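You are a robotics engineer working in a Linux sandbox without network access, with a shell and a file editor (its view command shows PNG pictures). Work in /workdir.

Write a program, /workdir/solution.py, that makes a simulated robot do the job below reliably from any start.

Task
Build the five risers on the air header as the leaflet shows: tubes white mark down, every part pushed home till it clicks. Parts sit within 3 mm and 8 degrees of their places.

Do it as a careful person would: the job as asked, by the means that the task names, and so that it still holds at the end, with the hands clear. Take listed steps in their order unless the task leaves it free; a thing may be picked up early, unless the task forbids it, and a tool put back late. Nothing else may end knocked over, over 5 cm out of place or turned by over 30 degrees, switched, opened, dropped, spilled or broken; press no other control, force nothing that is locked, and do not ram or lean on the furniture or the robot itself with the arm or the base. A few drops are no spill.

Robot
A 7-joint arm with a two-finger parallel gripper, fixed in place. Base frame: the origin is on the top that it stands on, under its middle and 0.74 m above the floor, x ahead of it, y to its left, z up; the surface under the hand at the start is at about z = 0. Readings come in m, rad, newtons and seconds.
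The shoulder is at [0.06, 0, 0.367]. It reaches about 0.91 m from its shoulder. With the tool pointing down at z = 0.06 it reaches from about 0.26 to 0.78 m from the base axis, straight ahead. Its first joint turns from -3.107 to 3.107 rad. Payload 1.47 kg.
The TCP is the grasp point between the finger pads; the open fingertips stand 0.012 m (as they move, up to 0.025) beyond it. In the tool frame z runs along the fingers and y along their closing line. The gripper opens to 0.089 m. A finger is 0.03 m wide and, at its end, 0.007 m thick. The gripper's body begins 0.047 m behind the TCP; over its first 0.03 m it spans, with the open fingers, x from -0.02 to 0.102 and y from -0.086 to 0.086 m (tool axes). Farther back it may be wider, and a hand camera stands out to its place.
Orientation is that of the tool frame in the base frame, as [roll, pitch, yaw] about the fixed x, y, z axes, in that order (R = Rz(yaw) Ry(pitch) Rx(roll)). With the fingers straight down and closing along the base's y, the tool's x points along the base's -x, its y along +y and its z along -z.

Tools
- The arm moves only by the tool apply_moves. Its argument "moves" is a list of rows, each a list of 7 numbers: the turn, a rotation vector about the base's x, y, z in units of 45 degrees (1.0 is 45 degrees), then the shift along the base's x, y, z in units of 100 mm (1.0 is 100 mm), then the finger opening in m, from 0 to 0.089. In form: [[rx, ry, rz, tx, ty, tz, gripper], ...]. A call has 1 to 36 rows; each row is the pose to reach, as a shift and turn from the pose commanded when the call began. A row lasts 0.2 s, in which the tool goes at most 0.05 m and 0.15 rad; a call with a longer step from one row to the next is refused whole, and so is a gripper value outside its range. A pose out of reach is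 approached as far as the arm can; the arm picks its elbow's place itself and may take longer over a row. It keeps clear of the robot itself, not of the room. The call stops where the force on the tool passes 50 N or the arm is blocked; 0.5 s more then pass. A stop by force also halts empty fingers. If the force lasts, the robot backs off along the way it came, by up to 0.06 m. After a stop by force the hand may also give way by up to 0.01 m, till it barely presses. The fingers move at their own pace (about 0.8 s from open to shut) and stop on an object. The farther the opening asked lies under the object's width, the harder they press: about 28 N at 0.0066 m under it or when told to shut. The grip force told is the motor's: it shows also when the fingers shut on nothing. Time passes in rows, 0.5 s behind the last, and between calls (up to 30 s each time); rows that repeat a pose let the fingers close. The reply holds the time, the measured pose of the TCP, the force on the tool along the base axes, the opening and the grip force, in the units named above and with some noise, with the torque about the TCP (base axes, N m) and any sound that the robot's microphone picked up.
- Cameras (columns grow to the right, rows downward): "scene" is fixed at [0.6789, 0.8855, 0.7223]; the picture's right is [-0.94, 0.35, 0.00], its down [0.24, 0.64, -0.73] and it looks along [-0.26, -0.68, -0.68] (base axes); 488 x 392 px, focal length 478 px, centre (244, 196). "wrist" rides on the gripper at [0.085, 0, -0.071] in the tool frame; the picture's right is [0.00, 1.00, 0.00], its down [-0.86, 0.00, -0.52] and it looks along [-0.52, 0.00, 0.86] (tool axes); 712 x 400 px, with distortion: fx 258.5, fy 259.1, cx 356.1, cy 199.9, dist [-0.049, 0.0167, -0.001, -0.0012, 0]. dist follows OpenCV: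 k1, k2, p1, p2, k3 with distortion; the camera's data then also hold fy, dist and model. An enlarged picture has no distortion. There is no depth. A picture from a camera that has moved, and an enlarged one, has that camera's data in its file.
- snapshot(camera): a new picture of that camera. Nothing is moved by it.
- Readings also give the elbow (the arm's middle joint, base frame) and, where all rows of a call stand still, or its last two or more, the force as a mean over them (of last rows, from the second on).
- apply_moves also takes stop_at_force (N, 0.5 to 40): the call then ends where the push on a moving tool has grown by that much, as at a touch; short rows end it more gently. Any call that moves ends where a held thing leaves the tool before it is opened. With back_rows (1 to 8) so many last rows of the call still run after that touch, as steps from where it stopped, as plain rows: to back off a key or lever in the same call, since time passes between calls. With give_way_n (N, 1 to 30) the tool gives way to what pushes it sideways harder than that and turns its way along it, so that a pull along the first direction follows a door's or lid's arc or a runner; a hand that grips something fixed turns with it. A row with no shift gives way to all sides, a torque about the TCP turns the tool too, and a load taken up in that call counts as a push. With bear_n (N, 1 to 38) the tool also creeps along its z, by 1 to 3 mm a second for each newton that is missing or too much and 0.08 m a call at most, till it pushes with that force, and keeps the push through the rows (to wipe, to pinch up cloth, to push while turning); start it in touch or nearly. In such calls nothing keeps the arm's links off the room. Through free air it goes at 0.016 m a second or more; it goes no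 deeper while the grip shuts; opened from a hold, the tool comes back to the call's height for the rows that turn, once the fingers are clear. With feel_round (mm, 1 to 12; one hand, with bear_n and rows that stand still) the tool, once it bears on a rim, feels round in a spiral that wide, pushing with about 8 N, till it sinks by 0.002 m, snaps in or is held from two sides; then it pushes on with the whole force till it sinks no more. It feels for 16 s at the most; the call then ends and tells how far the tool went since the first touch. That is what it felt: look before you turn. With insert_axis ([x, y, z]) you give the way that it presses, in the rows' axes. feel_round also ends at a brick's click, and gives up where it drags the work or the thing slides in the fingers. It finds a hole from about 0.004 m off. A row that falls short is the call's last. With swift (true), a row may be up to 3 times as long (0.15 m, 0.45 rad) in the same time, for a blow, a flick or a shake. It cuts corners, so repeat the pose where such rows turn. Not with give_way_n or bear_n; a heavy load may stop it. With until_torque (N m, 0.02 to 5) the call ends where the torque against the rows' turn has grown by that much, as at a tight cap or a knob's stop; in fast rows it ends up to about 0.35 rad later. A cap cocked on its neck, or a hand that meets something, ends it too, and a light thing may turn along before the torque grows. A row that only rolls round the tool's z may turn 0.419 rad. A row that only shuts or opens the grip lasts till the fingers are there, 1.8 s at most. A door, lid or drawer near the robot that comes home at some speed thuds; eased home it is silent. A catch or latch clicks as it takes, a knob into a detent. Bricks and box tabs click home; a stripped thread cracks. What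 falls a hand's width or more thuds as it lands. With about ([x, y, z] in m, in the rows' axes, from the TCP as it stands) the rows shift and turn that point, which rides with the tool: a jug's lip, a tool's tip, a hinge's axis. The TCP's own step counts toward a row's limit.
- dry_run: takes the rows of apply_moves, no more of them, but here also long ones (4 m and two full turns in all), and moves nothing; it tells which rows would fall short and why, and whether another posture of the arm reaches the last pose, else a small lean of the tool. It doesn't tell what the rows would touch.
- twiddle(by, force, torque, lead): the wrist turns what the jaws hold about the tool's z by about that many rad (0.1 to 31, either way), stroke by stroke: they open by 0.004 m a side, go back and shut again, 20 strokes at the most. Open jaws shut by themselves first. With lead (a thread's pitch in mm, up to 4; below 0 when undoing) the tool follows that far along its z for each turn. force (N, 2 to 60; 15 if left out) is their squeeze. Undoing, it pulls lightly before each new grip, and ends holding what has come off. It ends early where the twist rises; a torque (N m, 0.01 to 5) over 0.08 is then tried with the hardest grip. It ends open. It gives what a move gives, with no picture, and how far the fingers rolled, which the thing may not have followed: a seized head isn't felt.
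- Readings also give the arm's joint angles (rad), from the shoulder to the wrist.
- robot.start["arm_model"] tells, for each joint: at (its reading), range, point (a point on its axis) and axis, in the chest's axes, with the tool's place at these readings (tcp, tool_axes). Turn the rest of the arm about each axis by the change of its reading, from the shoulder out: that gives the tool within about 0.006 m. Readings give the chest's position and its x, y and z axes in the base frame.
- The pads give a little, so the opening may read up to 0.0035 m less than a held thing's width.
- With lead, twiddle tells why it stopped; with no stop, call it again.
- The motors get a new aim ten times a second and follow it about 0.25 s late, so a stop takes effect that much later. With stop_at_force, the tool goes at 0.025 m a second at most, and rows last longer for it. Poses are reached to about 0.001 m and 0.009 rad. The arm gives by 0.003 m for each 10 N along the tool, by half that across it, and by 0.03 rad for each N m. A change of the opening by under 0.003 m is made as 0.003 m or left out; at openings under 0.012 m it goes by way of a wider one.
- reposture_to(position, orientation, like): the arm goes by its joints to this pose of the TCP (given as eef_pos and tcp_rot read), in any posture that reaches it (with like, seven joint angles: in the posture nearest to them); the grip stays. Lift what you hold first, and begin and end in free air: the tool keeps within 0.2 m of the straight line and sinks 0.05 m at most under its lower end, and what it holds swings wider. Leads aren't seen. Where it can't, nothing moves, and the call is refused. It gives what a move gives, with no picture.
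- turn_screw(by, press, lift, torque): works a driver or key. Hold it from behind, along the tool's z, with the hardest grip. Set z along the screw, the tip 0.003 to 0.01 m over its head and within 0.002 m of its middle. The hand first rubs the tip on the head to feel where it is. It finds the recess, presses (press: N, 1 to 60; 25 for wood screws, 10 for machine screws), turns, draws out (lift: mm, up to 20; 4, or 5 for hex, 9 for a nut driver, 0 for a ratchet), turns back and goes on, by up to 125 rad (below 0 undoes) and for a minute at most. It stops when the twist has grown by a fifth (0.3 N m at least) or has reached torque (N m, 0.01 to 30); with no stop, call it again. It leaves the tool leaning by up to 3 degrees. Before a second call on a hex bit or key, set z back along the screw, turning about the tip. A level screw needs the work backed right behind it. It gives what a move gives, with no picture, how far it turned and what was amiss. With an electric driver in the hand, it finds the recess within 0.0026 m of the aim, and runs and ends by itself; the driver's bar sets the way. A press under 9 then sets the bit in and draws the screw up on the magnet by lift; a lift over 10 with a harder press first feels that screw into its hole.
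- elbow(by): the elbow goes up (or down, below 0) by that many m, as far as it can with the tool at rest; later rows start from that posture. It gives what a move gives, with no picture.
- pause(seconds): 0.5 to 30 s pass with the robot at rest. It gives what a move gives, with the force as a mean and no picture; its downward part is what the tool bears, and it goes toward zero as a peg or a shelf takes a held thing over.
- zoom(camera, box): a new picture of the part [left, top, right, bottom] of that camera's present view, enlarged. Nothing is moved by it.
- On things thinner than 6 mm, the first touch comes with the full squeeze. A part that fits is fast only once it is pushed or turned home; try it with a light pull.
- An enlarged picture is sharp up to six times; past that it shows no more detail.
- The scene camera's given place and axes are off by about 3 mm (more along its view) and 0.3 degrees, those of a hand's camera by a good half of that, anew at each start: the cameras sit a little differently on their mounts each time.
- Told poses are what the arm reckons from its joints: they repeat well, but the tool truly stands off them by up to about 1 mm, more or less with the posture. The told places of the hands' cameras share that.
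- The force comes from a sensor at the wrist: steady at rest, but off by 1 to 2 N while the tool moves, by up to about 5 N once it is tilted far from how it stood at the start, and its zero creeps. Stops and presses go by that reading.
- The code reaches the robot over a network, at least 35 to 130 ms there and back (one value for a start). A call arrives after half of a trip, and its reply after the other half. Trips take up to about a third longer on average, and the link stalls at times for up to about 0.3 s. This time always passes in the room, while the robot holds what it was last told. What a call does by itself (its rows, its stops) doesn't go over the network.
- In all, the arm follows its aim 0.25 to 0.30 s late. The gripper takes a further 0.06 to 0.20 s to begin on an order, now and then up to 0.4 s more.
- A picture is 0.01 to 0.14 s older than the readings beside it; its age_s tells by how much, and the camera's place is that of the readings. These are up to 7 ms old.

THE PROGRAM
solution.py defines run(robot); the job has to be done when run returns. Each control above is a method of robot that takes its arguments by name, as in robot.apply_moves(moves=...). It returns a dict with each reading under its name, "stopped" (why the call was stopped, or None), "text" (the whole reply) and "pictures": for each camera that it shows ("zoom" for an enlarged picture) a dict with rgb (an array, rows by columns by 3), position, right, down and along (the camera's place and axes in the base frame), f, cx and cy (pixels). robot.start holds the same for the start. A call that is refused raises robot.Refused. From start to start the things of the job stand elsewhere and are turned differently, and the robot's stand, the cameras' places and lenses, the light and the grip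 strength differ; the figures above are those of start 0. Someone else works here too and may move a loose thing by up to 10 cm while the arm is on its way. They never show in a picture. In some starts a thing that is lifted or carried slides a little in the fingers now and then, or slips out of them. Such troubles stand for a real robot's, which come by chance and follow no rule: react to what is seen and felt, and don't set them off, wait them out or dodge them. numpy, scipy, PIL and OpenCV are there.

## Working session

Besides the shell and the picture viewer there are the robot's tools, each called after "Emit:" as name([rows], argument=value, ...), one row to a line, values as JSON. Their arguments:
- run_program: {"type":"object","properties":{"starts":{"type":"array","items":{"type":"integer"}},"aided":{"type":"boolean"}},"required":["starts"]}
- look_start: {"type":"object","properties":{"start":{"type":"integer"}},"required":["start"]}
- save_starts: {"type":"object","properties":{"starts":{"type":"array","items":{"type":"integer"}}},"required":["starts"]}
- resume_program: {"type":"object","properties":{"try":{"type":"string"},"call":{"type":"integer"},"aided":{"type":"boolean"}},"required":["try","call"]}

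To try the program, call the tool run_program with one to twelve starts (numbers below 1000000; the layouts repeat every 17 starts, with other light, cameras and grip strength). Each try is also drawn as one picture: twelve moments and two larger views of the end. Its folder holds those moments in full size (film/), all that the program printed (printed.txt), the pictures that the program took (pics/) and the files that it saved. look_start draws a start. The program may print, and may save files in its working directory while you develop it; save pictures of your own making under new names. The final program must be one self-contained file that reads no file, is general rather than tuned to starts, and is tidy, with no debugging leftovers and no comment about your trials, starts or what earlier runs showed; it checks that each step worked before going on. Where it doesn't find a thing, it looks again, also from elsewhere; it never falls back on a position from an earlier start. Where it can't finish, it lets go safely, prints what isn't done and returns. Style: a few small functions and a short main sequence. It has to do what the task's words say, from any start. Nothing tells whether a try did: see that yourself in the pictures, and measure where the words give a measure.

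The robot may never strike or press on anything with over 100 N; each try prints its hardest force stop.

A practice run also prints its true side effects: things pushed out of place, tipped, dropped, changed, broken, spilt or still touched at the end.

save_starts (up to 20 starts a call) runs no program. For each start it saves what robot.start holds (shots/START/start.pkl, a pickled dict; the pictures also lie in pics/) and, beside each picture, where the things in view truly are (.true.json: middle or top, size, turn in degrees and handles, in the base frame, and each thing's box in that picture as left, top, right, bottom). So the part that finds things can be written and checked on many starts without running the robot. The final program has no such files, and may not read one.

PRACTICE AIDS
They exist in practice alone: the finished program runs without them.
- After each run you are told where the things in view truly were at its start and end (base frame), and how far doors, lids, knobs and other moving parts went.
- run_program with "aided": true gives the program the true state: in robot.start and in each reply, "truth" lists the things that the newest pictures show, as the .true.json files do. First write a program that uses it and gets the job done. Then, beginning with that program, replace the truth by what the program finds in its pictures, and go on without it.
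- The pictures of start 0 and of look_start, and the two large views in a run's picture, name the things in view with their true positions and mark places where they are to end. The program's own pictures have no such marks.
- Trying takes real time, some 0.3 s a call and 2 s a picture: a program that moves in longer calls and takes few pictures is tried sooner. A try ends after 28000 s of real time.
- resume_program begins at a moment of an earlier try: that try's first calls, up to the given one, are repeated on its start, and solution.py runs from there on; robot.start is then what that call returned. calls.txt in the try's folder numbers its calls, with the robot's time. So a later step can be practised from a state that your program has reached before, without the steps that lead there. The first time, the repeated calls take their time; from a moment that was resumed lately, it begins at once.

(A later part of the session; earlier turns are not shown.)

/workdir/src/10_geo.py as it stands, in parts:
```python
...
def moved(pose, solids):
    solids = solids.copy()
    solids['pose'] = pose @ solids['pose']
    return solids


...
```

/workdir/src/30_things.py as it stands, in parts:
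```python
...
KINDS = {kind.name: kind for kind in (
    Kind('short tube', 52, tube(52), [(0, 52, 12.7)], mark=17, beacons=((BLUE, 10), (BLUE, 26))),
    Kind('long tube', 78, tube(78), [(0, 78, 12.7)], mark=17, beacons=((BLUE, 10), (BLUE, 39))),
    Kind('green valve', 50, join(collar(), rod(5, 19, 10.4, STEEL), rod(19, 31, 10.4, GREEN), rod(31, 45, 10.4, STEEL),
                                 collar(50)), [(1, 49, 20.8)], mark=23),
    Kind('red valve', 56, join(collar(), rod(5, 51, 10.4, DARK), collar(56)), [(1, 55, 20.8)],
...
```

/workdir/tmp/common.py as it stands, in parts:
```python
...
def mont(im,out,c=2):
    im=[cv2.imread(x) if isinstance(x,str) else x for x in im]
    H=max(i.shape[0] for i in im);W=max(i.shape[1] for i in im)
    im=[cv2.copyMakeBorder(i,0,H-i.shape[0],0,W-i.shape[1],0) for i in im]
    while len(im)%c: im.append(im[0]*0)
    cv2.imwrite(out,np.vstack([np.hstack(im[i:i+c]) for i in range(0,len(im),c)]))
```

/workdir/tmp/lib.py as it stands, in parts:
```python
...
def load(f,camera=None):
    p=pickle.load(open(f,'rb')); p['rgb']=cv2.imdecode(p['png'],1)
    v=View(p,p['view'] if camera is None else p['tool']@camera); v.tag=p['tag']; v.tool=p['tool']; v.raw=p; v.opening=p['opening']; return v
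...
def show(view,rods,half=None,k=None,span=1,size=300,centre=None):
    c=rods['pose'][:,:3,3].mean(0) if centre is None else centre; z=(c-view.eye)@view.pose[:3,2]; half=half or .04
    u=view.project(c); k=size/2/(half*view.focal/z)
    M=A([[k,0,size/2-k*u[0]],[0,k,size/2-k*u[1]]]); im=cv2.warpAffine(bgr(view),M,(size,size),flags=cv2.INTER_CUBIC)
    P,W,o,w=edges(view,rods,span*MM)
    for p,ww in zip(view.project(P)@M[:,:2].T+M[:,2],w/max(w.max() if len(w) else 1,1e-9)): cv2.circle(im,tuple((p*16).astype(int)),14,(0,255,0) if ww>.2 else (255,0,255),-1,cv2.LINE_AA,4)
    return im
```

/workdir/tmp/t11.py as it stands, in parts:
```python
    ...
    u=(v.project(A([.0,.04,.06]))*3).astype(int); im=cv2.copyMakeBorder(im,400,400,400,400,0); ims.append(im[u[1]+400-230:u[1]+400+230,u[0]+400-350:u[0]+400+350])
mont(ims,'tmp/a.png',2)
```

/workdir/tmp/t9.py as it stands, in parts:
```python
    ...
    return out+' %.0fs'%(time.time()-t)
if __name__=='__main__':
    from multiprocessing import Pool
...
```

```bash
cd /workdir; grep -v '^ *[0-9]* *[0-9]*     ' runs/033_start14/log.txt | cut -c1-170 | head -150
```

```text
  35  44 cal weight 601
  35  44 bench [ 510.5 -188.3   -0.6]
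  35  44 search ['green valve', 'gauge', 'red valve', 'coupler', 'dust plug', 'end cap', 'red valve', 'coupler', 'dust plug', 'white valve', 'silencer']
  38  48   TRACE FAILED at [-0.216  0.068 -0.344  2.353  0.833  0.787 -1.969] goal [-0.057  0.071 -0.502  2.354  0.844  0.791 -1.973] 2 None
  46  60   TRACE FAILED at [-0.686 -0.026 -0.269  2.311  0.7    0.668 -1.799] goal [ 0.293 -0.359 -1.777  2.282  0.076  1.13  -2.265] 2 None
 103 117   TRACE FAILED at [-0.471  0.028 -0.897  2.325 -0.326  0.981  1.206] goal [ 0.022 -0.05  -1.365  2.409 -0.699  1.005  2.265] 2 None
 104 118   TRACE FAILED at [-0.464 -0.002 -0.892  2.365 -0.504  0.99   1.731] goal [ 0.022 -0.05  -1.365  2.409 -0.699  1.005  2.265] 2 None
 118 134   still missing ['short tube', 'short tube']
 118 134   move aside ['coupler']
 122 134   pick coupler at [ 444.7 -119.3    9.8] b90 sk0 t0 r0 cost 2.2 jaws [20.8 30.8]
 129 140   inspect v066 coupler [-0.4  4.4 -0.2][ 0.1 -1.1 -0.2] share 0.77
 132 143   held, opening 0.0208
 148 151 search ['coupler', 'short tube', 'short tube']
 160 165   still missing []
 160 165 == P1 short tube
 161 165   pick short tube at [ 732.  -203.2   30.4] b30 sk0 t30 r-0 cost 2.0 jaws [12.7 22.7]
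 166 171   inspect v075 short tube [ 8.1 -8.4  0.6][-0.5 -0.7  1. ] share 0.80
 169 174   held, opening 0.0125
 174 178   inspect v076 short tube [ 6.9 -0.  -0.6][-0.2  4.4  0.2] share 0.93
 200 184   inspect v077 short tube [ 1.  -0.5 -2. ][ 0.4  0.2 -0.3] share 0.91
 221 199 == P5 short tube
 222 199   pick short tube at [ 772.  -158.2   30.4] b30 sk0 t30 r-0 cost 2.0 jaws [12.7 22.7]
 226 204   inspect v078 short tube [ 1.3 -0.4  0. ][ 0. -0.  0.] share 0.56
 228 206   held, opening 0.0125
 239 215   inspect v079 short tube [-0.7 -0.4  1.4][ 0.3  0.4 -0.2] share 0.92
 257 223   TRACE FAILED at [-0.932 -0.03   0.389  2.627  0.024  0.546 -0.04 ] goal [-1.211 -0.038  0.672  2.628  0.046  0.544 -0.056] 2 None
 267 231 == P2 long tube
 268 231   pick long tube at [ 732.  -248.2   43.4] b30 sk0 t30 r0 cost 2.2 jaws [12.7 22.7]
 273 238   inspect v080 long tube [12.2  1.   0.1][ 1.9  1.4 15.6] share 0.82
 273 238 SETBACK in add_part the long tube has moved
 273 238 == P2 long tube
 273 238   pick long tube at [ 744.2 -247.2   43.4] b30 sk0 t28 r2 cost 1.7 jaws [12.7 22.7]
 276 242   inspect v081 long tube [15.  -1.7 -0.2][  69.3 -163.    -5.8] share 0.95
 276 242 SETBACK in add_part the long tube has moved
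 276 242 == P2 long tube
 276 242   pick long tube at [ 772.  -248.2   43.4] b45 sk0 t45 r0 cost 3.9 jaws [12.7 22.7]
 281 248   inspect v082 long tube [-11.7  -3.1  -0.6][ -17.2 -177.2    4.1] share 0.88
 281 248 SETBACK in add_part the long tube has moved
 281 248 == P2 long tube
 282 248   pick long tube at [ 812.  -248.2   43.4] b45 sk0 t45 r0 cost 1.9 jaws [12.7 22.7]
 284 252   inspect v083 long tube [-3.6 -1.5 -0.2][-0.1 -0.  -0. ] share 0.89
 287 255   held, opening 0.0127
 296 262   inspect v084 long tube [-1.  -0.   0.2][-0.2 -0.8  0.2] share 0.96
 314 268   inspect v085 long tube [ 1.1 -0.6 -0.5][ 0.4  2.9 -0.5] share 0.94
 336 284 == P3 long tube
 336 284   move aside ['long tube', 'long tube', 'short tube']
 342 284   pick short tube at [ 785.6 -208.9   22.8] b60 sk0 t19 r14 cost 5.4 jaws [12.7 22.7]
 351 291 SETBACK in inspect the short tube is not where it was thought to be
 351 291 SETBACK in add_part the short tube is not where it was thought to be
 351 291 search ['short tube']
 418 360   TRACE FAILED at [-1.07  -0.021 -0.051  2.416  0.311  1.267 -2.417] goal [-0.476 -0.137 -0.222  2.573  0.188  1.31  -2.265] 2 None
 442 379   still missing ['long tube', 'short tube']
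 442 379 == P3 long tube
 442 379   move aside ['long tube', 'short tube', 'short tube']
 443 379   pick long tube at [ 772.2 -247.5   54.4] b105 sk-0 t75 r0 cost 4.8 jaws [12.7 22.7]
 450 385   inspect v135 long tube [-0.9 -0.3 -0. ][  10.  -179.7   -0.1] share 0.57
 450 385 SETBACK in add_part the long tube has moved
 450 385 == P3 long tube
 450 385   pick long tube at [ 771.3 -247.7   54.4] b30 sk0 t30 r0 cost 2.0 jaws [12.7 22.7]
 457 394   inspect v136 long tube [ 1.2 -2.  -1.3][ 0.5 -0.8 15.8] share 0.58
 457 394 SETBACK in add_part the long tube has moved
 457 394 == P3 long tube
 457 394   pick long tube at [ 772.5 -249.7   53.1] b30 sk0 t31 r1 cost 1.7 jaws [12.7 22.7]
 460 398   inspect v137 long tube [-2.7  1.  -0. ][0.6 0.1 0.4] share 0.63
 463 401   held, opening 0.0127
 470 407   inspect v138 long tube [ 0.6 -1.2 13.5][ 1.8  7.1 -0.4] share 0.93
 491 423 search ['long tube', 'short tube']
 498 431   still missing []
 498 431 == P4 long tube
 498 431   move aside ['long tube', 'short tube', 'short tube']
 499 431   pick long tube at [ 805.7 -208.    23.3] b-105 sk0 t15 r-0 cost 4.9 jaws [12.7 22.7]
 505 438 SETBACK in inspect the long tube is not where it was thought to be
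 505 438 SETBACK in add_part the long tube is not where it was thought to be
 505 438 search ['long tube']
 560 505   TRACE FAILED at [-1.073 -0.023 -0.047  2.419  0.316  1.264 -2.423] goal [-0.476 -0.137 -0.222  2.573  0.188  1.31  -2.265] 2 None
 571 518   TRACE FAILED at [-0.213 -0.04  -1.054  2.433 -0.567  1.03   1.688] goal [ 0.022 -0.05  -1.365  2.409 -0.699  1.005  2.265] 2 None
 575 524   still missing ['long tube']
 575 524 == P4 long tube
 575 524 SETBACK in add_part no long tube is to be seen
 575 524 search ['long tube']
 651 605   still missing ['long tube']
 651 605 == P4 long tube
 651 605 SETBACK in add_part no long tube is to be seen
 651 605 search ['long tube']
 727 690   still missing ['long tube']
 727 690 == P4 long tube
 727 690 SETBACK in add_part no long tube is to be seen
 727 690 search ['long tube']
 800 775   still missing ['long tube']
 800 775 == P4 long tube
 800 775 SETBACK in add_part no long tube is to be seen
 800 775 == P1 green valve
 800 775   move aside ['green valve']
 803 775   pick green valve at [ 124.9 -212.2   19.8] b-120 sk0 t33 r15 cost 4.1 jaws [20.8 30.8]
 816 787   inspect v324 green valve [-1.1  2.4 -0.2][ 0.  -0.  -0.3] share 0.72
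 820 790   held, opening 0.0203
 847 801 search ['green valve', 'long tube']
 895 860   still missing []
 895 860 == P1 green valve
 895 860   pick green valve at [ 467.9 -360.7    9.8] b75 sk0 t15 r0 cost 4.9 jaws [20.8 30.8]
 905 872   inspect v357 green valve [ 0.  -1.4 -0.1][0.2 0.1 0.1] share 0.75
 908 874   held, opening 0.0208
 923 882   inspect v358 green valve [ 0.1 -0.4  0.3][-0.  -0.   0.1] share 0.57
 952 899 == P5 white valve
 952 899   pick white valve at [198.2 -92.8   9.7] b45 sk0 t45 r0 cost 4.9 jaws [20.8 30.8]
 961 908   inspect v359 white valve [-0.9  1.5  0.2][-0.4 -0.2 -0.2] share 0.84
 964 910   held, opening 0.0208
 982 919 SETBACK in inspect the white valve is not where it was thought to be
 982 919 SETBACK in insert the white valve is not where it was thought to be
1004 929 SETBACK in add_part the white valve is not where it was thought to be
1004 929 search ['white valve']
1014 941   still missing []
1014 941 == P5 white valve
1015 941   pick white valve at [196.3 -92.8   9.6] b45 sk0 t45 r0 cost 5.0 jaws [20.8 30.8]
1024 952   inspect v365 white valve [ 1.4 -0.3  0.1][-0.1  0.1  0.1] share 0.90
1027 954   held, opening 0.0208
1040 961 SETBACK in inspect the white valve is not where it was thought to be
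1040 961 SETBACK in insert the white valve is not where it was thought to be
1057 969 SETBACK in add_part the white valve is not where it was thought to be
1057 969 search ['white valve']
1062 976   still missing []
1062 976 == P5 white valve
1063 976   pick white valve at [197.2 -93.9   9.7] b45 sk0 t45 r0 cost 4.2 jaws [20.8 30.8]
1066 980   inspect v371 white valve [0.9 0.2 0. ][-0.1  0.  -0.3] share 0.87
1069 982   held, opening 0.0208
1080 989 SETBACK in inspect the white valve is not where it was thought to be
1080 989 SETBACK in insert the white valve is not where it was thought to be
1094 997 SETBACK in add_part the white valve is not where it was thought to be
1094 997 search ['white valve']
1101 1005   still missing []
1101 1005 == P5 white valve
1102 1005   pick white valve at [198.4 -93.4   9.7] b45 sk0 t45 r0 cost 4.2 jaws [20.8 30.8]
1105 1010   inspect v377 white valve [ 0.2 -0.8  0.1][-0.1  0.1  0.3] share 0.90
1108 1012   held, opening 0.0208
1119 1019   inspect v378 white valve [ 0.2  0.1 -0.2][-0.2  0.3  0.2] share 0.26
1127 1023   twist -50
1133 1031   inspect v379 white valve [ 0.  -0.2 -0.4][-0.1 -0.  -0.6] share 0.55
1135 1033   held, opening 0.0208
1141 1037   inspect v380 white valve [ 0.2 -0.1 -0.5][-0.1  0.1 -1.1] share 0.57
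1159 1050 SETBACK in add_part the white valve does not click
1159 1050 == P5 white valve
1160 1050   pick white valve at [ 370.3 -189.    97. ] b-90 sk0 t90 r0 cost 7.5 jaws [20.8 30.8]
1165 1057   inspect v381 white valve [-1.3 -2.4 -0.6][-0.8  0.2 -0.1] share 0.51
1167 1059   held, opening 0.02
1180 1068   inspect v382 white valve [ 0.8 -0.3 -2.1][-0.4  1.2  0.4] share 0.57
1187 1072   twist 43
1195 1083   inspect v383 white valve [-0.3 -0.8  0.4][-0.  -0.1  0.1] share 0.53
1197 1085   held, opening 0.0208
1202 1089   inspect v384 white valve [ 0.5 -0.3  0.1][0.  0.  0.3] share 0.49
1219 1101 == P3 end cap
```

View /workdir/runs/033_start14/film.png

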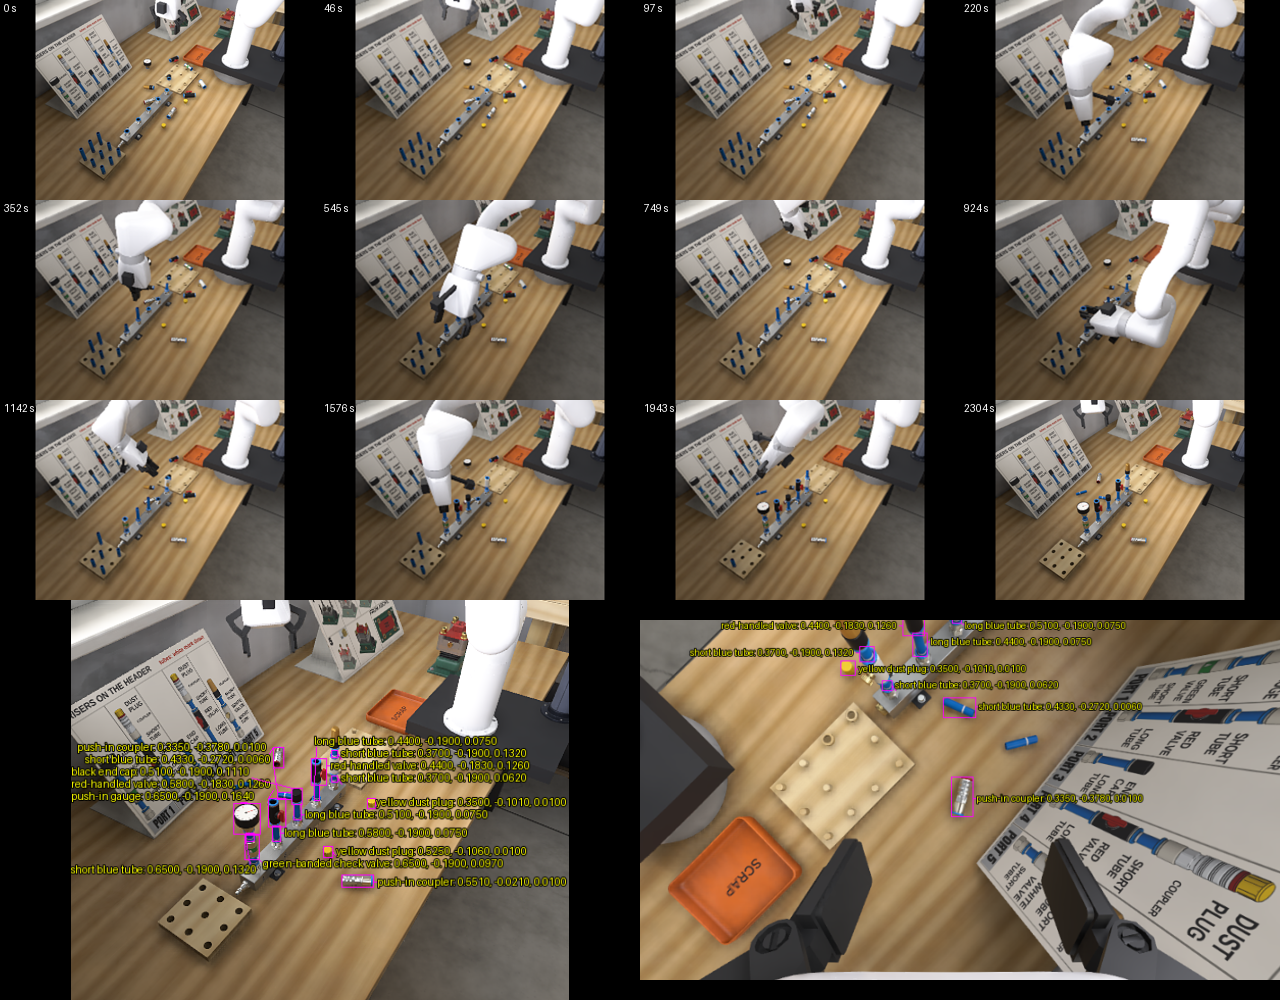

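```bash
cd /workdir && export OMP_NUM_THREADS=1 OPENBLAS_NUM_THREADS=1; cat > tmp/ins.py <<'E'
from lib import *
def inspections(run,nums=None):
    for f in sorted(glob.glob(f'runs/{run}/i*.pkl')):
        n=int(f.split('/i')[-1][:-4])
        if nums and n not in nums: continue
        I=pickle.load(open(f,'rb')); v=load(f'runs/{run}/v{n:03d}.pkl'); yield n,I,v
def tile(n,I,v,size=300,poses=None):
    k=KINDS[I['name']]; pose=I['new'] if I['new'] is not None else I['old']
    im=show(v,moved(pose,k.rods),k.length/2+.016,size=size,centre=(I['old']@k.middle)[:3,3]); cv2.putText(im,'%d %s%s'%(n,k.name,'' if I['new'] is not None else ' LOST'),(2,12),0,.45,(255,255,255),1,cv2.LINE_AA); return im
if __name__=='__main__':
    run=glob.glob('runs/'+sys.argv[1]+'*')[0][5:]; nums=[int(a) for a in sys.argv[2:]]
    ims=[tile(*a,size=300 if nums else 200) for a in inspections(run,nums)]
    mont(ims,'tmp/a.png',min(len(ims),6 if nums else 9))
E
python tmp/ins.py 033 66 75 76 77 78 79 80 83 84 357 358 359 360 378 379 380 381 382; grep -v '^ *[0-9]* *[0-9]*     ' runs/033_start14/log.txt | grep -v TRACE | cut -c6-140 | sed -n '145,215p'
```

```text
1109   held, opening 0.0208
1117   inspect v386 end cap [-0.1 -0.4  0.9][ 0.   0.8 -0.1] share 0.77
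1134 == P2 red valve
1134   pick red valve at [ 305.3 -107.9    9.7] b-90 sk0 t0 r-0 cost 7.3 jaws [20.8 30.8]
1142   inspect v387 red valve [-2.1  2.5 -0.1][0.3 0.4 0.2] share 0.85
1144   held, opening 0.0213
1153   inspect v388 red valve [-0.2 -0.  -0.3][ 0.1 -0.1 -0.6] share 0.86
1157   twist 73
1166   inspect v389 red valve [ 0.3 -0.  -0.1][-0.   0.  -0.3] share 0.79
1168   held, opening 0.0208
1172   inspect v390 red valve [ 0.3 -0.2  0. ][0.  0.  1.7] share 0.77
1181 == P1 short tube
1181   pick short tube at [ 732.3 -247.8   53.4] b30 sk0 t30 r0 cost 1.7 jaws [12.7 22.7]
1186   inspect v391 short tube [ 0.3 -2.   0. ][ 0.1 -0.1 -0. ] share 0.92
1189   held, opening 0.0127
1193   inspect v392 short tube [ 1.1 -0.5  0.3][ 0.4  0.7 -0.2] share 0.94
1199   inspect v393 short tube [ 0.8 -0.   0.9][-0.   0.5  0. ] share 0.94
1205   inspect v394 short tube [ 1.4 -0.   1.3][-0.1 -0.2  0.1] share 0.94
1210 SETBACK in insert the short tube does not go in
1215 SETBACK in add_part the short tube does not go in
1215 search ['short tube']
1250   still missing []
1250 == P1 short tube
1250   pick short tube at [ 732.  -156.8   35.4] b30 sk0 t30 r-0 cost 2.1 jaws [12.7 22.7]
1256   inspect v415 short tube [-3.1  3.4 -0.1][-0.   0.1  0. ] share 0.50
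1259   held, opening 0.0127
1265   inspect v416 short tube [ 0.2 -0.4  1.9][ 0.3 -2.7 -0.1] share 0.87
1271   inspect v417 short tube [-2.3  0.2  1.8][-0.3 -1.   0.2] share 0.92
1287 == P5 short tube
1287   pick short tube at [ 812.  -158.2   30.4] b30 sk0 t30 r-0 cost 2.1 jaws [12.7 22.7]
1293   inspect v418 short tube [ 0.2 -0.4 -0. ][ 0.1 -0.   0. ] share 0.55
1295   held, opening 0.0127
1303   inspect v419 short tube [-1.2 -0.2  1.1][ 0.1 -0.2 -0.1] share 0.92
1318 == P4 long tube
1318   pick long tube at [ 731.4 -250.    55.1] b15 sk0 t15 r-0 cost 2.2 jaws [12.7 22.7]
1326   inspect v420 long tube [-0.3  0.8 -0. ][-0.1 -0.  -0. ] share 0.62
1328   held, opening 0.0127
1335   inspect v421 long tube [4.1 0.1 8. ][-0.8 -3.2 -0.6] share 0.87
1341   inspect v422 long tube [-2.  -1.2 -0.9][ 2.4 -1.1 -0.7] share 0.90
1356 == P4 red valve
1356   pick red valve at [  90.5 -321.7    9.7] b60 sk0 t30 r0 cost 4.8 jaws [20.8 30.8]
1362   inspect v423 red valve [0.2 1.  0.2][-0.1  0.2  0.4] share 0.95
1364   held, opening 0.0203
1374   inspect v424 red valve [-0.3 -0.4 -0. ][ 0.1 -0.6 -0.1] share 0.87
1378   twist 156
1384   inspect v425 red valve [ 0.3 -1.  -0.4][0.  0.  0.2] share 0.78
1386   held, opening 0.0208
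1390   inspect v426 red valve [0.1 0.1 0.1][ 0.  -0.   0.6] share 0.80
1402 == P1 gauge
1402   pick gauge at [ 228.  -404.3   21.4] b30 sk0 t30 r0 cost 1.9 jaws [42. 52.]
1408   inspect v427 gauge [ 1.   2.5 -0.3][-0.1  0.1 -0. ] share 0.71
1411   held, opening 0.0421
1418   inspect v428 gauge [-1.5 -0.4  3.2][-0.   0.3  0. ] share 0.74
1433 == P2 short tube
1433   move aside ['short tube', 'short tube']
1433   pick short tube at [ 731.6 -248.3   29.6] b-135 sk0 t45 r0 cost 6.7 jaws [12.7 23.7]
1443 SETBACK in inspect the short tube is not where it was thought to be
1443 SETBACK in add_part the short tube is not where it was thought to be
1443 search ['short tube']
1453   still missing []
1453 == P2 short tube
1453   pick short tube at [ 816.5 -200.9   25.9] b-15 sk-0 t20 r-5 cost 3.0 jaws [12.7 22.7]
1460 SETBACK in inspect the short tube is not where it was thought to be
1460 SETBACK in add_part the short tube is not where it was thought to be
1460 search ['short tube']
1467   still missing []
1467 == P2 short tube
1467   move aside ['short tube', 'short tube']
1467   pick short tube at [ 772.7 -205.1   41.5] b105 sk-0 t74 r5 cost 5.0 jaws [12.7 22.7]
1475   inspect v439 short tube [-1.5  4.1  1.5][ 0.5 -3.3 -1.7] share 0.45
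1478   held, opening 0.0109
```

View /workdir/tmp/a.png

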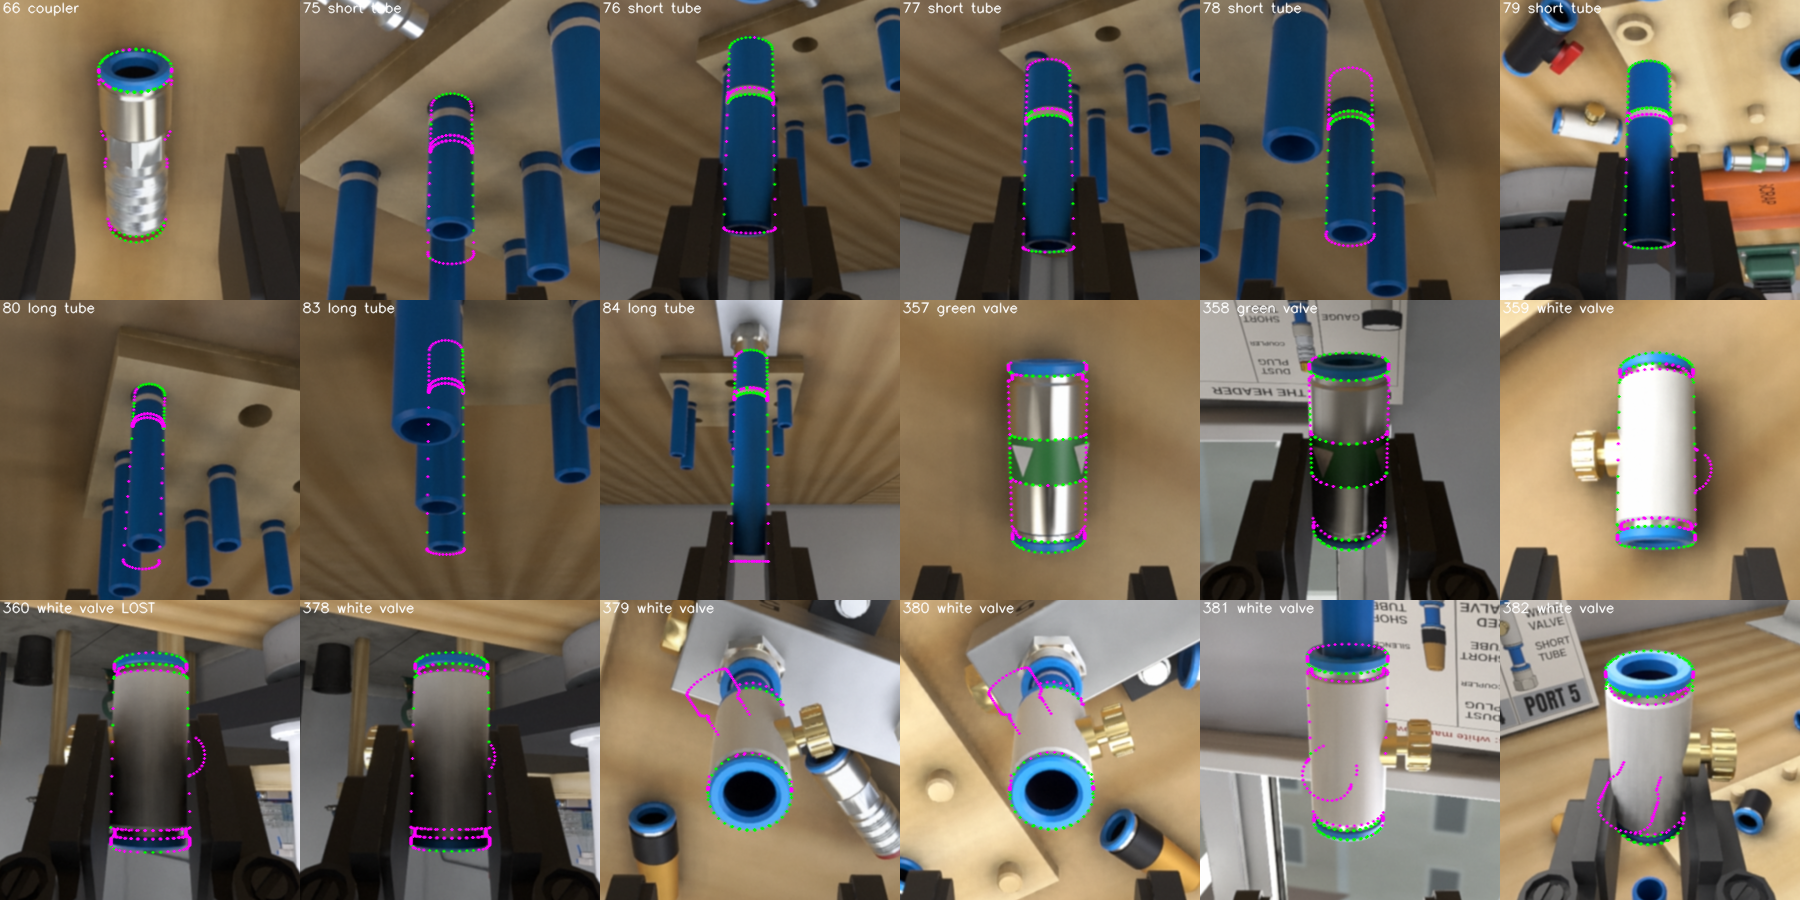

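```bash
cd /workdir && awk '$2>=215 && $2<=231 || $2>=882 && $2<=899 || $2>=1036 && $2<=1050 || $2>=1193 && $2<=1211|| $2>=1085 && $2<=1101' runs/033_start14/log.txt | cut -c6-330 | sed -E 's/ +/ /g' | cut -c1-260; grep -n "snap" runs/033_start14/log.txt | sed -E 's/ +/ /g' | cut -c1-130
```

```text
215 inspect v079 short tube [-0.7 -0.4 1.4][ 0.3 0.4 -0.2] share 0.92
216 insert t=251 [ 379. -190.8 114.8] F [0.2, 0.1, -0.2] T [0.0, 0.04, 0.02] o 0.0125 
217 insert t=252 [ 378.3 -190.4 107.5] F [-0.2, 0.1, -0.2] T [0.01, 0.01, 0.0] o 0.0125 ["stopped in row 6: the force on the tool changed by as much as was asked; the commanded pose now lies on the row's line, as far along as the tool got"]
218 insert t=261 [ 377.1 -191.3 94.8] F [-2.92, 0.72, 6.13] T [0.05, 0.03, -0.01] o 0.0125 ['the tool went since the first touch: [-0.0014, -0.0009, 0.0003]', 'stopped in row 2: it sank and bears again, or is held from two sides; the commanded pose is now the 
223 TRACE FAILED at [-0.932 -0.03 0.389 2.627 0.024 0.546 -0.04 ] goal [-1.211 -0.038 0.672 2.628 0.046 0.544 -0.056] 2 None
225 bear_down t=271 [ 370.4 -188. 161. ] F [0.06, 0.1, -0.22] T [0.0, -0.01, 0.0] o 0.0 
226 bear_down t=277 [ 370.2 -188.7 113. ] F [-0.1, 0.4, 0.5] T [-0.04, 0.0, -0.01] o 0.0 ["stopped in row 27: the force on the tool changed by as much as was asked; the commanded pose now lies on the row's line, as far along as the tool got"]
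227 bear_down t=278 [ 369.2 -187.3 112.8] F [0.4, -0.37, 5.6] T [-0.05, -0.04, 0.0] o 0.0 
228 bear_down t=279 [ 368.7 -186.9 112.7] F [1.17, -1.0, 13.19] T [-0.1, -0.15, 0.0] o 0.0 
229 bear_down t=281 [ 369.1 -187.2 111.7] F [3.0, -2.75, 18.19] T [-0.14, -0.18, -0.01] o 0.0 ['heard: snap']
230 bear_down t=282 [ 369.9 -188. 112.4] F [0.1, -0.1, -0.3] T [0.02, 0.01, 0.01] o 0.0 
231 bear_down t=283 [ 370.4 -188. 161.6] F [-0.1, 0.1, 0.0] T [-0.02, 0.0, 0.0] o 0.0 
231 == P2 long tube
231 pick long tube at [ 732. -248.2 43.4] b30 sk0 t30 r0 cost 2.2 jaws [12.7 22.7]
882 inspect v358 green valve [ 0.1 -0.4 0.3][-0. -0. 0.1] share 0.57
883 insert t=926 [ 650.9 -166.9 131.4] F [0.2, -0.3, -0.2] T [0.05, 0.03, -0.01] o 0.0208 
884 insert t=928 [ 650.8 -166.9 124. ] F [-0.2, -0.1, 0.7] T [0.04, 0.05, -0.05] o 0.0208 ["stopped in row 6: the force on the tool changed by as much as was asked; the commanded pose now lies on the row's line, as far along as the tool got"]
885 insert t=931 [ 651.1 -166.1 110.4] F [-1.68, 0.39, 5.21] T [0.01, 0.04, 0.0] o 0.0208 ['the tool went since the first touch: [-0.0004, 0.001, -0.0137]', 'stopped in row 2: it sank and bears again, or is held from two sides; the commanded pose is now the me
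894 bear_down t=943 [ 650.5 -188.2 195.7] F [-0.13, -0.18, 0.03] T [0.03, -0.05, 0.02] o 0.0 
895 bear_down t=949 [ 650.3 -188.1 146.2] F [0.1, 0.0, 0.6] T [0.02, 0.02, 0.01] o 0.0 ["stopped in row 27: the force on the tool changed by as much as was asked; the commanded pose now lies on the row's line, as far along as the tool got"]
896 bear_down t=951 [ 649.6 -187.9 145.9] F [0.68, -0.46, 10.82] T [0.01, 0.03, 0.01] o 0.0 
897 bear_down t=953 [ 648.7 -187.6 145. ] F [1.53, -0.58, 18.16] T [-0.03, -0.02, 0.01] o 0.0 ['heard: snap']
898 bear_down t=954 [ 649.7 -188.6 145.6] F [0.3, 0.0, -0.1] T [0.01, 0.06, 0.01] o 0.0 
899 bear_down t=955 [ 651. -187.8 196.4] F [0.0, 0.1, -0.3] T [-0.01, -0.02, 0.0] o 0.0 
899 == P5 white valve
899 pick white valve at [198.2 -92.8 9.7] b45 sk0 t45 r0 cost 4.9 jaws [20.8 30.8]
1037 inspect v380 white valve [ 0.2 -0.1 -0.5][-0.1 0.1 -1.1] share 0.57
1041 bear_down t=1166 [ 370.3 -188.1 196.2] F [0.31, -0.22, -0.08] T [0.01, 0.03, 0.02] o 0.0 
1042 bear_down t=1172 [ 370.3 -188.4 145.6] F [0.4, -0.4, 0.3] T [0.06, 0.09, 0.01] o 0.0 ["stopped in row 27: the force on the tool changed by as much as was asked; the commanded pose now lies on the row's line, as far along as the tool got"]
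1043 bear_down t=1173 [ 369.2 -188. 145.5] F [1.38, -0.78, 5.49] T [0.06, -0.02, 0.02] o 0.0 
1044 bear_down t=1174 [ 369.3 -187.9 145.3] F [2.66, -1.34, 14.2] T [-0.02, -0.02, 0.01] o 0.0 
1045 bear_down t=1176 [ 368.3 -187.8 145.3] F [3.94, -1.2, 19.37] T [0.05, -0.12, 0.01] o 0.0 
1046 bear_down t=1177 [ 368.3 -187.8 145.2] F [4.37, -1.17, 26.81] T [0.01, -0.09, 0.04] o 0.0 
1047 bear_down t=1179 [ 368.7 -187.6 145.1] F [4.21, -1.41, 31.3] T [0.01, -0.06, 0.02] o 0.0 
1048 bear_down t=1180 [ 368.7 -187.5 145.1] F [3.68, -1.56, 37.44] T [0.03, -0.09, 0.0] o 0.0 
1049 bear_down t=1182 [ 370. -188.2 145.5] F [0.6, -0.6, 0.6] T [0.07, 0.06, 0.01] o 0.0 
1050 bear_down t=1182 [ 370.5 -188.2 195.9] F [0.2, -0.3, -0.4] T [0.05, 0.05, 0.0] o 0.0 
1050 SETBACK in add_part the white valve does not click
1050 == P5 white valve
1050 pick white valve at [ 370.3 -189. 97. ] b-90 sk0 t90 r0 cost 7.5 jaws [20.8 30.8]
1085 held, opening 0.0208
1089 inspect v384 white valve [ 0.5 -0.3 0.1][0. 0. 0.3] share 0.49
1093 bear_down t=1241 [ 370.7 -188.5 195.9] F [0.24, -0.29, -0.22] T [0.06, 0.07, 0.0] o 0.0 
1094 bear_down t=1247 [ 371.5 -188.9 147. ] F [0.2, -0.2, 0.3] T [0.03, 0.08, 0.01] o 0.0 ["stopped in row 27: the force on the tool changed by as much as was asked; the commanded pose now lies on the row's line, as far along as the tool got"]
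1095 bear_down t=1249 [ 369.5 -188.2 146.8] F [1.19, -0.48, 5.23] T [0.04, -0.01, 0.0] o 0.0 
1096 bear_down t=1250 [ 368.8 -188.5 146.8] F [2.46, -0.87, 9.95] T [0.03, -0.04, 0.01] o 0.0 
1097 bear_down t=1251 [ 368.8 -188.7 146.6] F [2.16, -0.99, 19.26] T [0.05, -0.03, 0.01] o 0.0 
1098 bear_down t=1253 [ 368. -188.4 146.5] F [2.44, -0.88, 23.63] T [0.01, -0.07, 0.02] o 0.0 
1099 bear_down t=1254 [ 367.8 -188.2 145.5] F [3.03, -1.65, 30.17] T [-0.06, -0.07, 0.02] o 0.0 ['heard: snap']
1100 bear_down t=1256 [ 370.5 -188. 146.9] F [0.5, -0.2, -0.3] T [0.02, 0.08, 0.01] o 0.0 
1101 bear_down t=1256 [ 370.3 -188.9 196.1] F [0.3, -0.6, -0.3] T [0.1, 0.06, 0.0] o 0.0 
1101 == P3 end cap
1101 pick end cap at [ 254.4 -251.5 19.8] b75 sk0 t15 r0 cost 4.3 jaws [20.8 30.8]
1193 inspect v392 short tube [ 1.1 -0.5 0.3][ 0.4 0.7 -0.2] share 0.94
1194 insert t=1401 [ 644.8 -183.9 188.7] F [-0.1, 0.0, 0.7] T [0.09, 0.14, 0.02] o 0.0127 ["stopped in row 7: the force on the tool changed by as much as was asked; the commanded pose now lies on the row's line, as far along as the tool got"]
1195 insert t=1402 [ 644.4 -184. 188.7] F [0.1, -0.1, 0.9] T [0.09, 0.09, 0.02] o 0.0127 ["stopped in row 3: the force on the tool changed by as much as was asked; the commanded pose now lies on the row's line, as far along as the tool got"]
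1196 insert t=1420 [ 645.9 -183.7 187.7] F [0.06, -0.51, 7.77] T [-0.14, 0.0, 0.03] o 0.0127 ['the tool went since the first touch: [0.0006, 0.0006, -0.0007]']
1197 insert t=1422 [ 643.1 -181. 209.7] F [0.8, -0.3, -0.2] T [0.03, 0.09, 0.0] o 0.0127 
1198 insert t=1422 [ 644.5 -185. 217.6] F [0.4, -0.2, -0.2] T [0.01, 0.06, 0.01] o 0.0127 
1199 inspect v393 short tube [ 0.8 -0. 0.9][-0. 0.5 0. ] share 0.94
1200 insert t=1424 [ 645. -183.7 187.9] F [-0.6, -0.3, 2.5] T [0.03, 0.16, 0.0] o 0.0127 
1201 insert t=1426 [ 644.8 -183.8 187.9] F [-0.2, 0.1, 1.5] T [0.07, 0.2, 0.01] o 0.0127 ["stopped in row 3: the force on the tool changed by as much as was asked; the commanded pose now lies on the row's line, as far along as the tool got"]
1202 insert t=1443 [ 645.1 -183.4 187. ] F [-0.07, -0.83, 7.67] T [-0.15, -0.02, 0.01] o 0.0125 ['the tool went since the first touch: [0.0003, 0.0004, -0.0008]']
1203 insert t=1445 [ 642.4 -181.6 209.9] F [0.5, -0.2, 0.0] T [0.03, 0.07, 0.0] o 0.0125 
1204 insert t=1446 [ 644.4 -184.1 218.8] F [0.4, -0.2, -0.1] T [0.01, 0.05, -0.01] o 0.0125 
1205 inspect v394 short tube [ 1.4 -0. 1.3][-0.1 -0.2 0.1] share 0.94
1206 insert t=1448 [ 645.1 -184.5 187.4] F [-0.2, -0.1, 0.6] T [0.03, 0.13, 0.0] o 0.0125 
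1207 insert t=1449 [ 645.1 -184.4 187.4] F [-0.2, -0.1, 0.8] T [0.05, 0.12, 0.02] o 0.0125 ["stopped in row 3: the force on the tool changed by as much as was asked; the commanded pose now lies on the row's line, as far along as the tool got"]
1208 insert t=1466 [ 645.9 -184.1 186.6] F [-0.5, -0.61, 7.67] T [-0.09, 0.03, -0.01] o 0.0125 ['the tool went since the first touch: [0.0003, 0.0003, -0.0005]']
1209 insert t=1468 [ 643.3 -182.1 209.5] F [0.4, -0.1, -0.3] T [0.0, 0.03, 0.0] o 0.0125 
1210 insert t=1469 [ 645.3 -185.7 220.2] F [0.7, -0.6, 0.0] T [0.07, 0.11, 0.03] o 0.0125 
1210 SETBACK in insert the short tube does not go in
32: 219 197 bear_down t=224 [ 649.1 -188.2 111. ] F [1.86, -0.81, 26.03] T [-0.01, -0.07, 0.01] o 0.0 ['heard: snap']
48: 265 229 bear_down t=281 [ 369.1 -187.2 111.7] F [3.0, -2.75, 18.19] T [-0.14, -0.18, -0.01] o 0.0 ['heard: snap']
80: 334 282 bear_down t=365 [ 579.7 -187.5 136.6] F [1.66, -0.37, 23.89] T [-0.07, -0.11, 0.03] o 0.0 ['heard: snap']
111: 490 421 bear_down t=521 [ 508.9 -187.3 137.2] F [2.05, -0.43, 23.59] T [0.01, -0.06, 0.03] o 0.0 ['heard: snap']
157: 949 897 bear_down t=953 [ 648.7 -187.6 145. ] F [1.53, -0.58, 18.16] T [-0.03, -0.02, 0.01] o 0.0 ['heard: snap']
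227:1217 1099 bear_down t=1254 [ 367.8 -188.2 145.5] F [3.03, -1.65, 30.17] T [-0.06, -0.07, 0.02] o 0.0 ['heard: snap']
241:1259 1132 bear_down t=1306 [ 509.9 -188. 147.1] F [3.89, -1.12, 22.59] T [0.04, -0.11, 0.0] o 0.0 ['heard: snap']
258:1318 1179 bear_down t=1381 [ 579.3 -188. 176.6] F [1.99, -1.25, 17.32] T [0.05, 0.01, 0.01] o 0.0 ['heard: snap']
305:1519 1285 bear_down t=1578 [ 649.1 -187.8 181.3] F [0.52, -0.67, 26.53] T [0.0, -0.02, 0.02] o 0.0 ['heard: snap']
320:1581 1316 bear_down t=1647 [ 368. -187.8 181.4] F [2.38, -0.65, 19.22] T [-0.02, -0.07, 0.0] o 0.0 ['heard: snap']
340:1644 1354 bear_down t=1725 [ 439.2 -187.7 137.5] F [6.3, -0.86, 15.7] T [-0.09, -0.15, -0.01] o 0.0 ['heard: snap']
360:1702 1400 bear_down t=1799 [ 437.8 -187.9 177.4] F [1.99, -0.86, 30.16] T [-0.08, -0.08, 0.01] o 0.0 ['heard: snap']
374:1737 1431 bear_down t=1850 [ 649.1 -189.4 209.3] F [0.93, -0.99, 26.44] T [-0.11, -0.15, 0.01] o 0.0 ['heard: snap']
482:2058 1672 bear_down t=2228 [ 367.8 -186.3 216.6] F [0.53, -1.75, 26.05] T [0.02, -0.13, 0.03] o 0.0 ['heard: snap']
```

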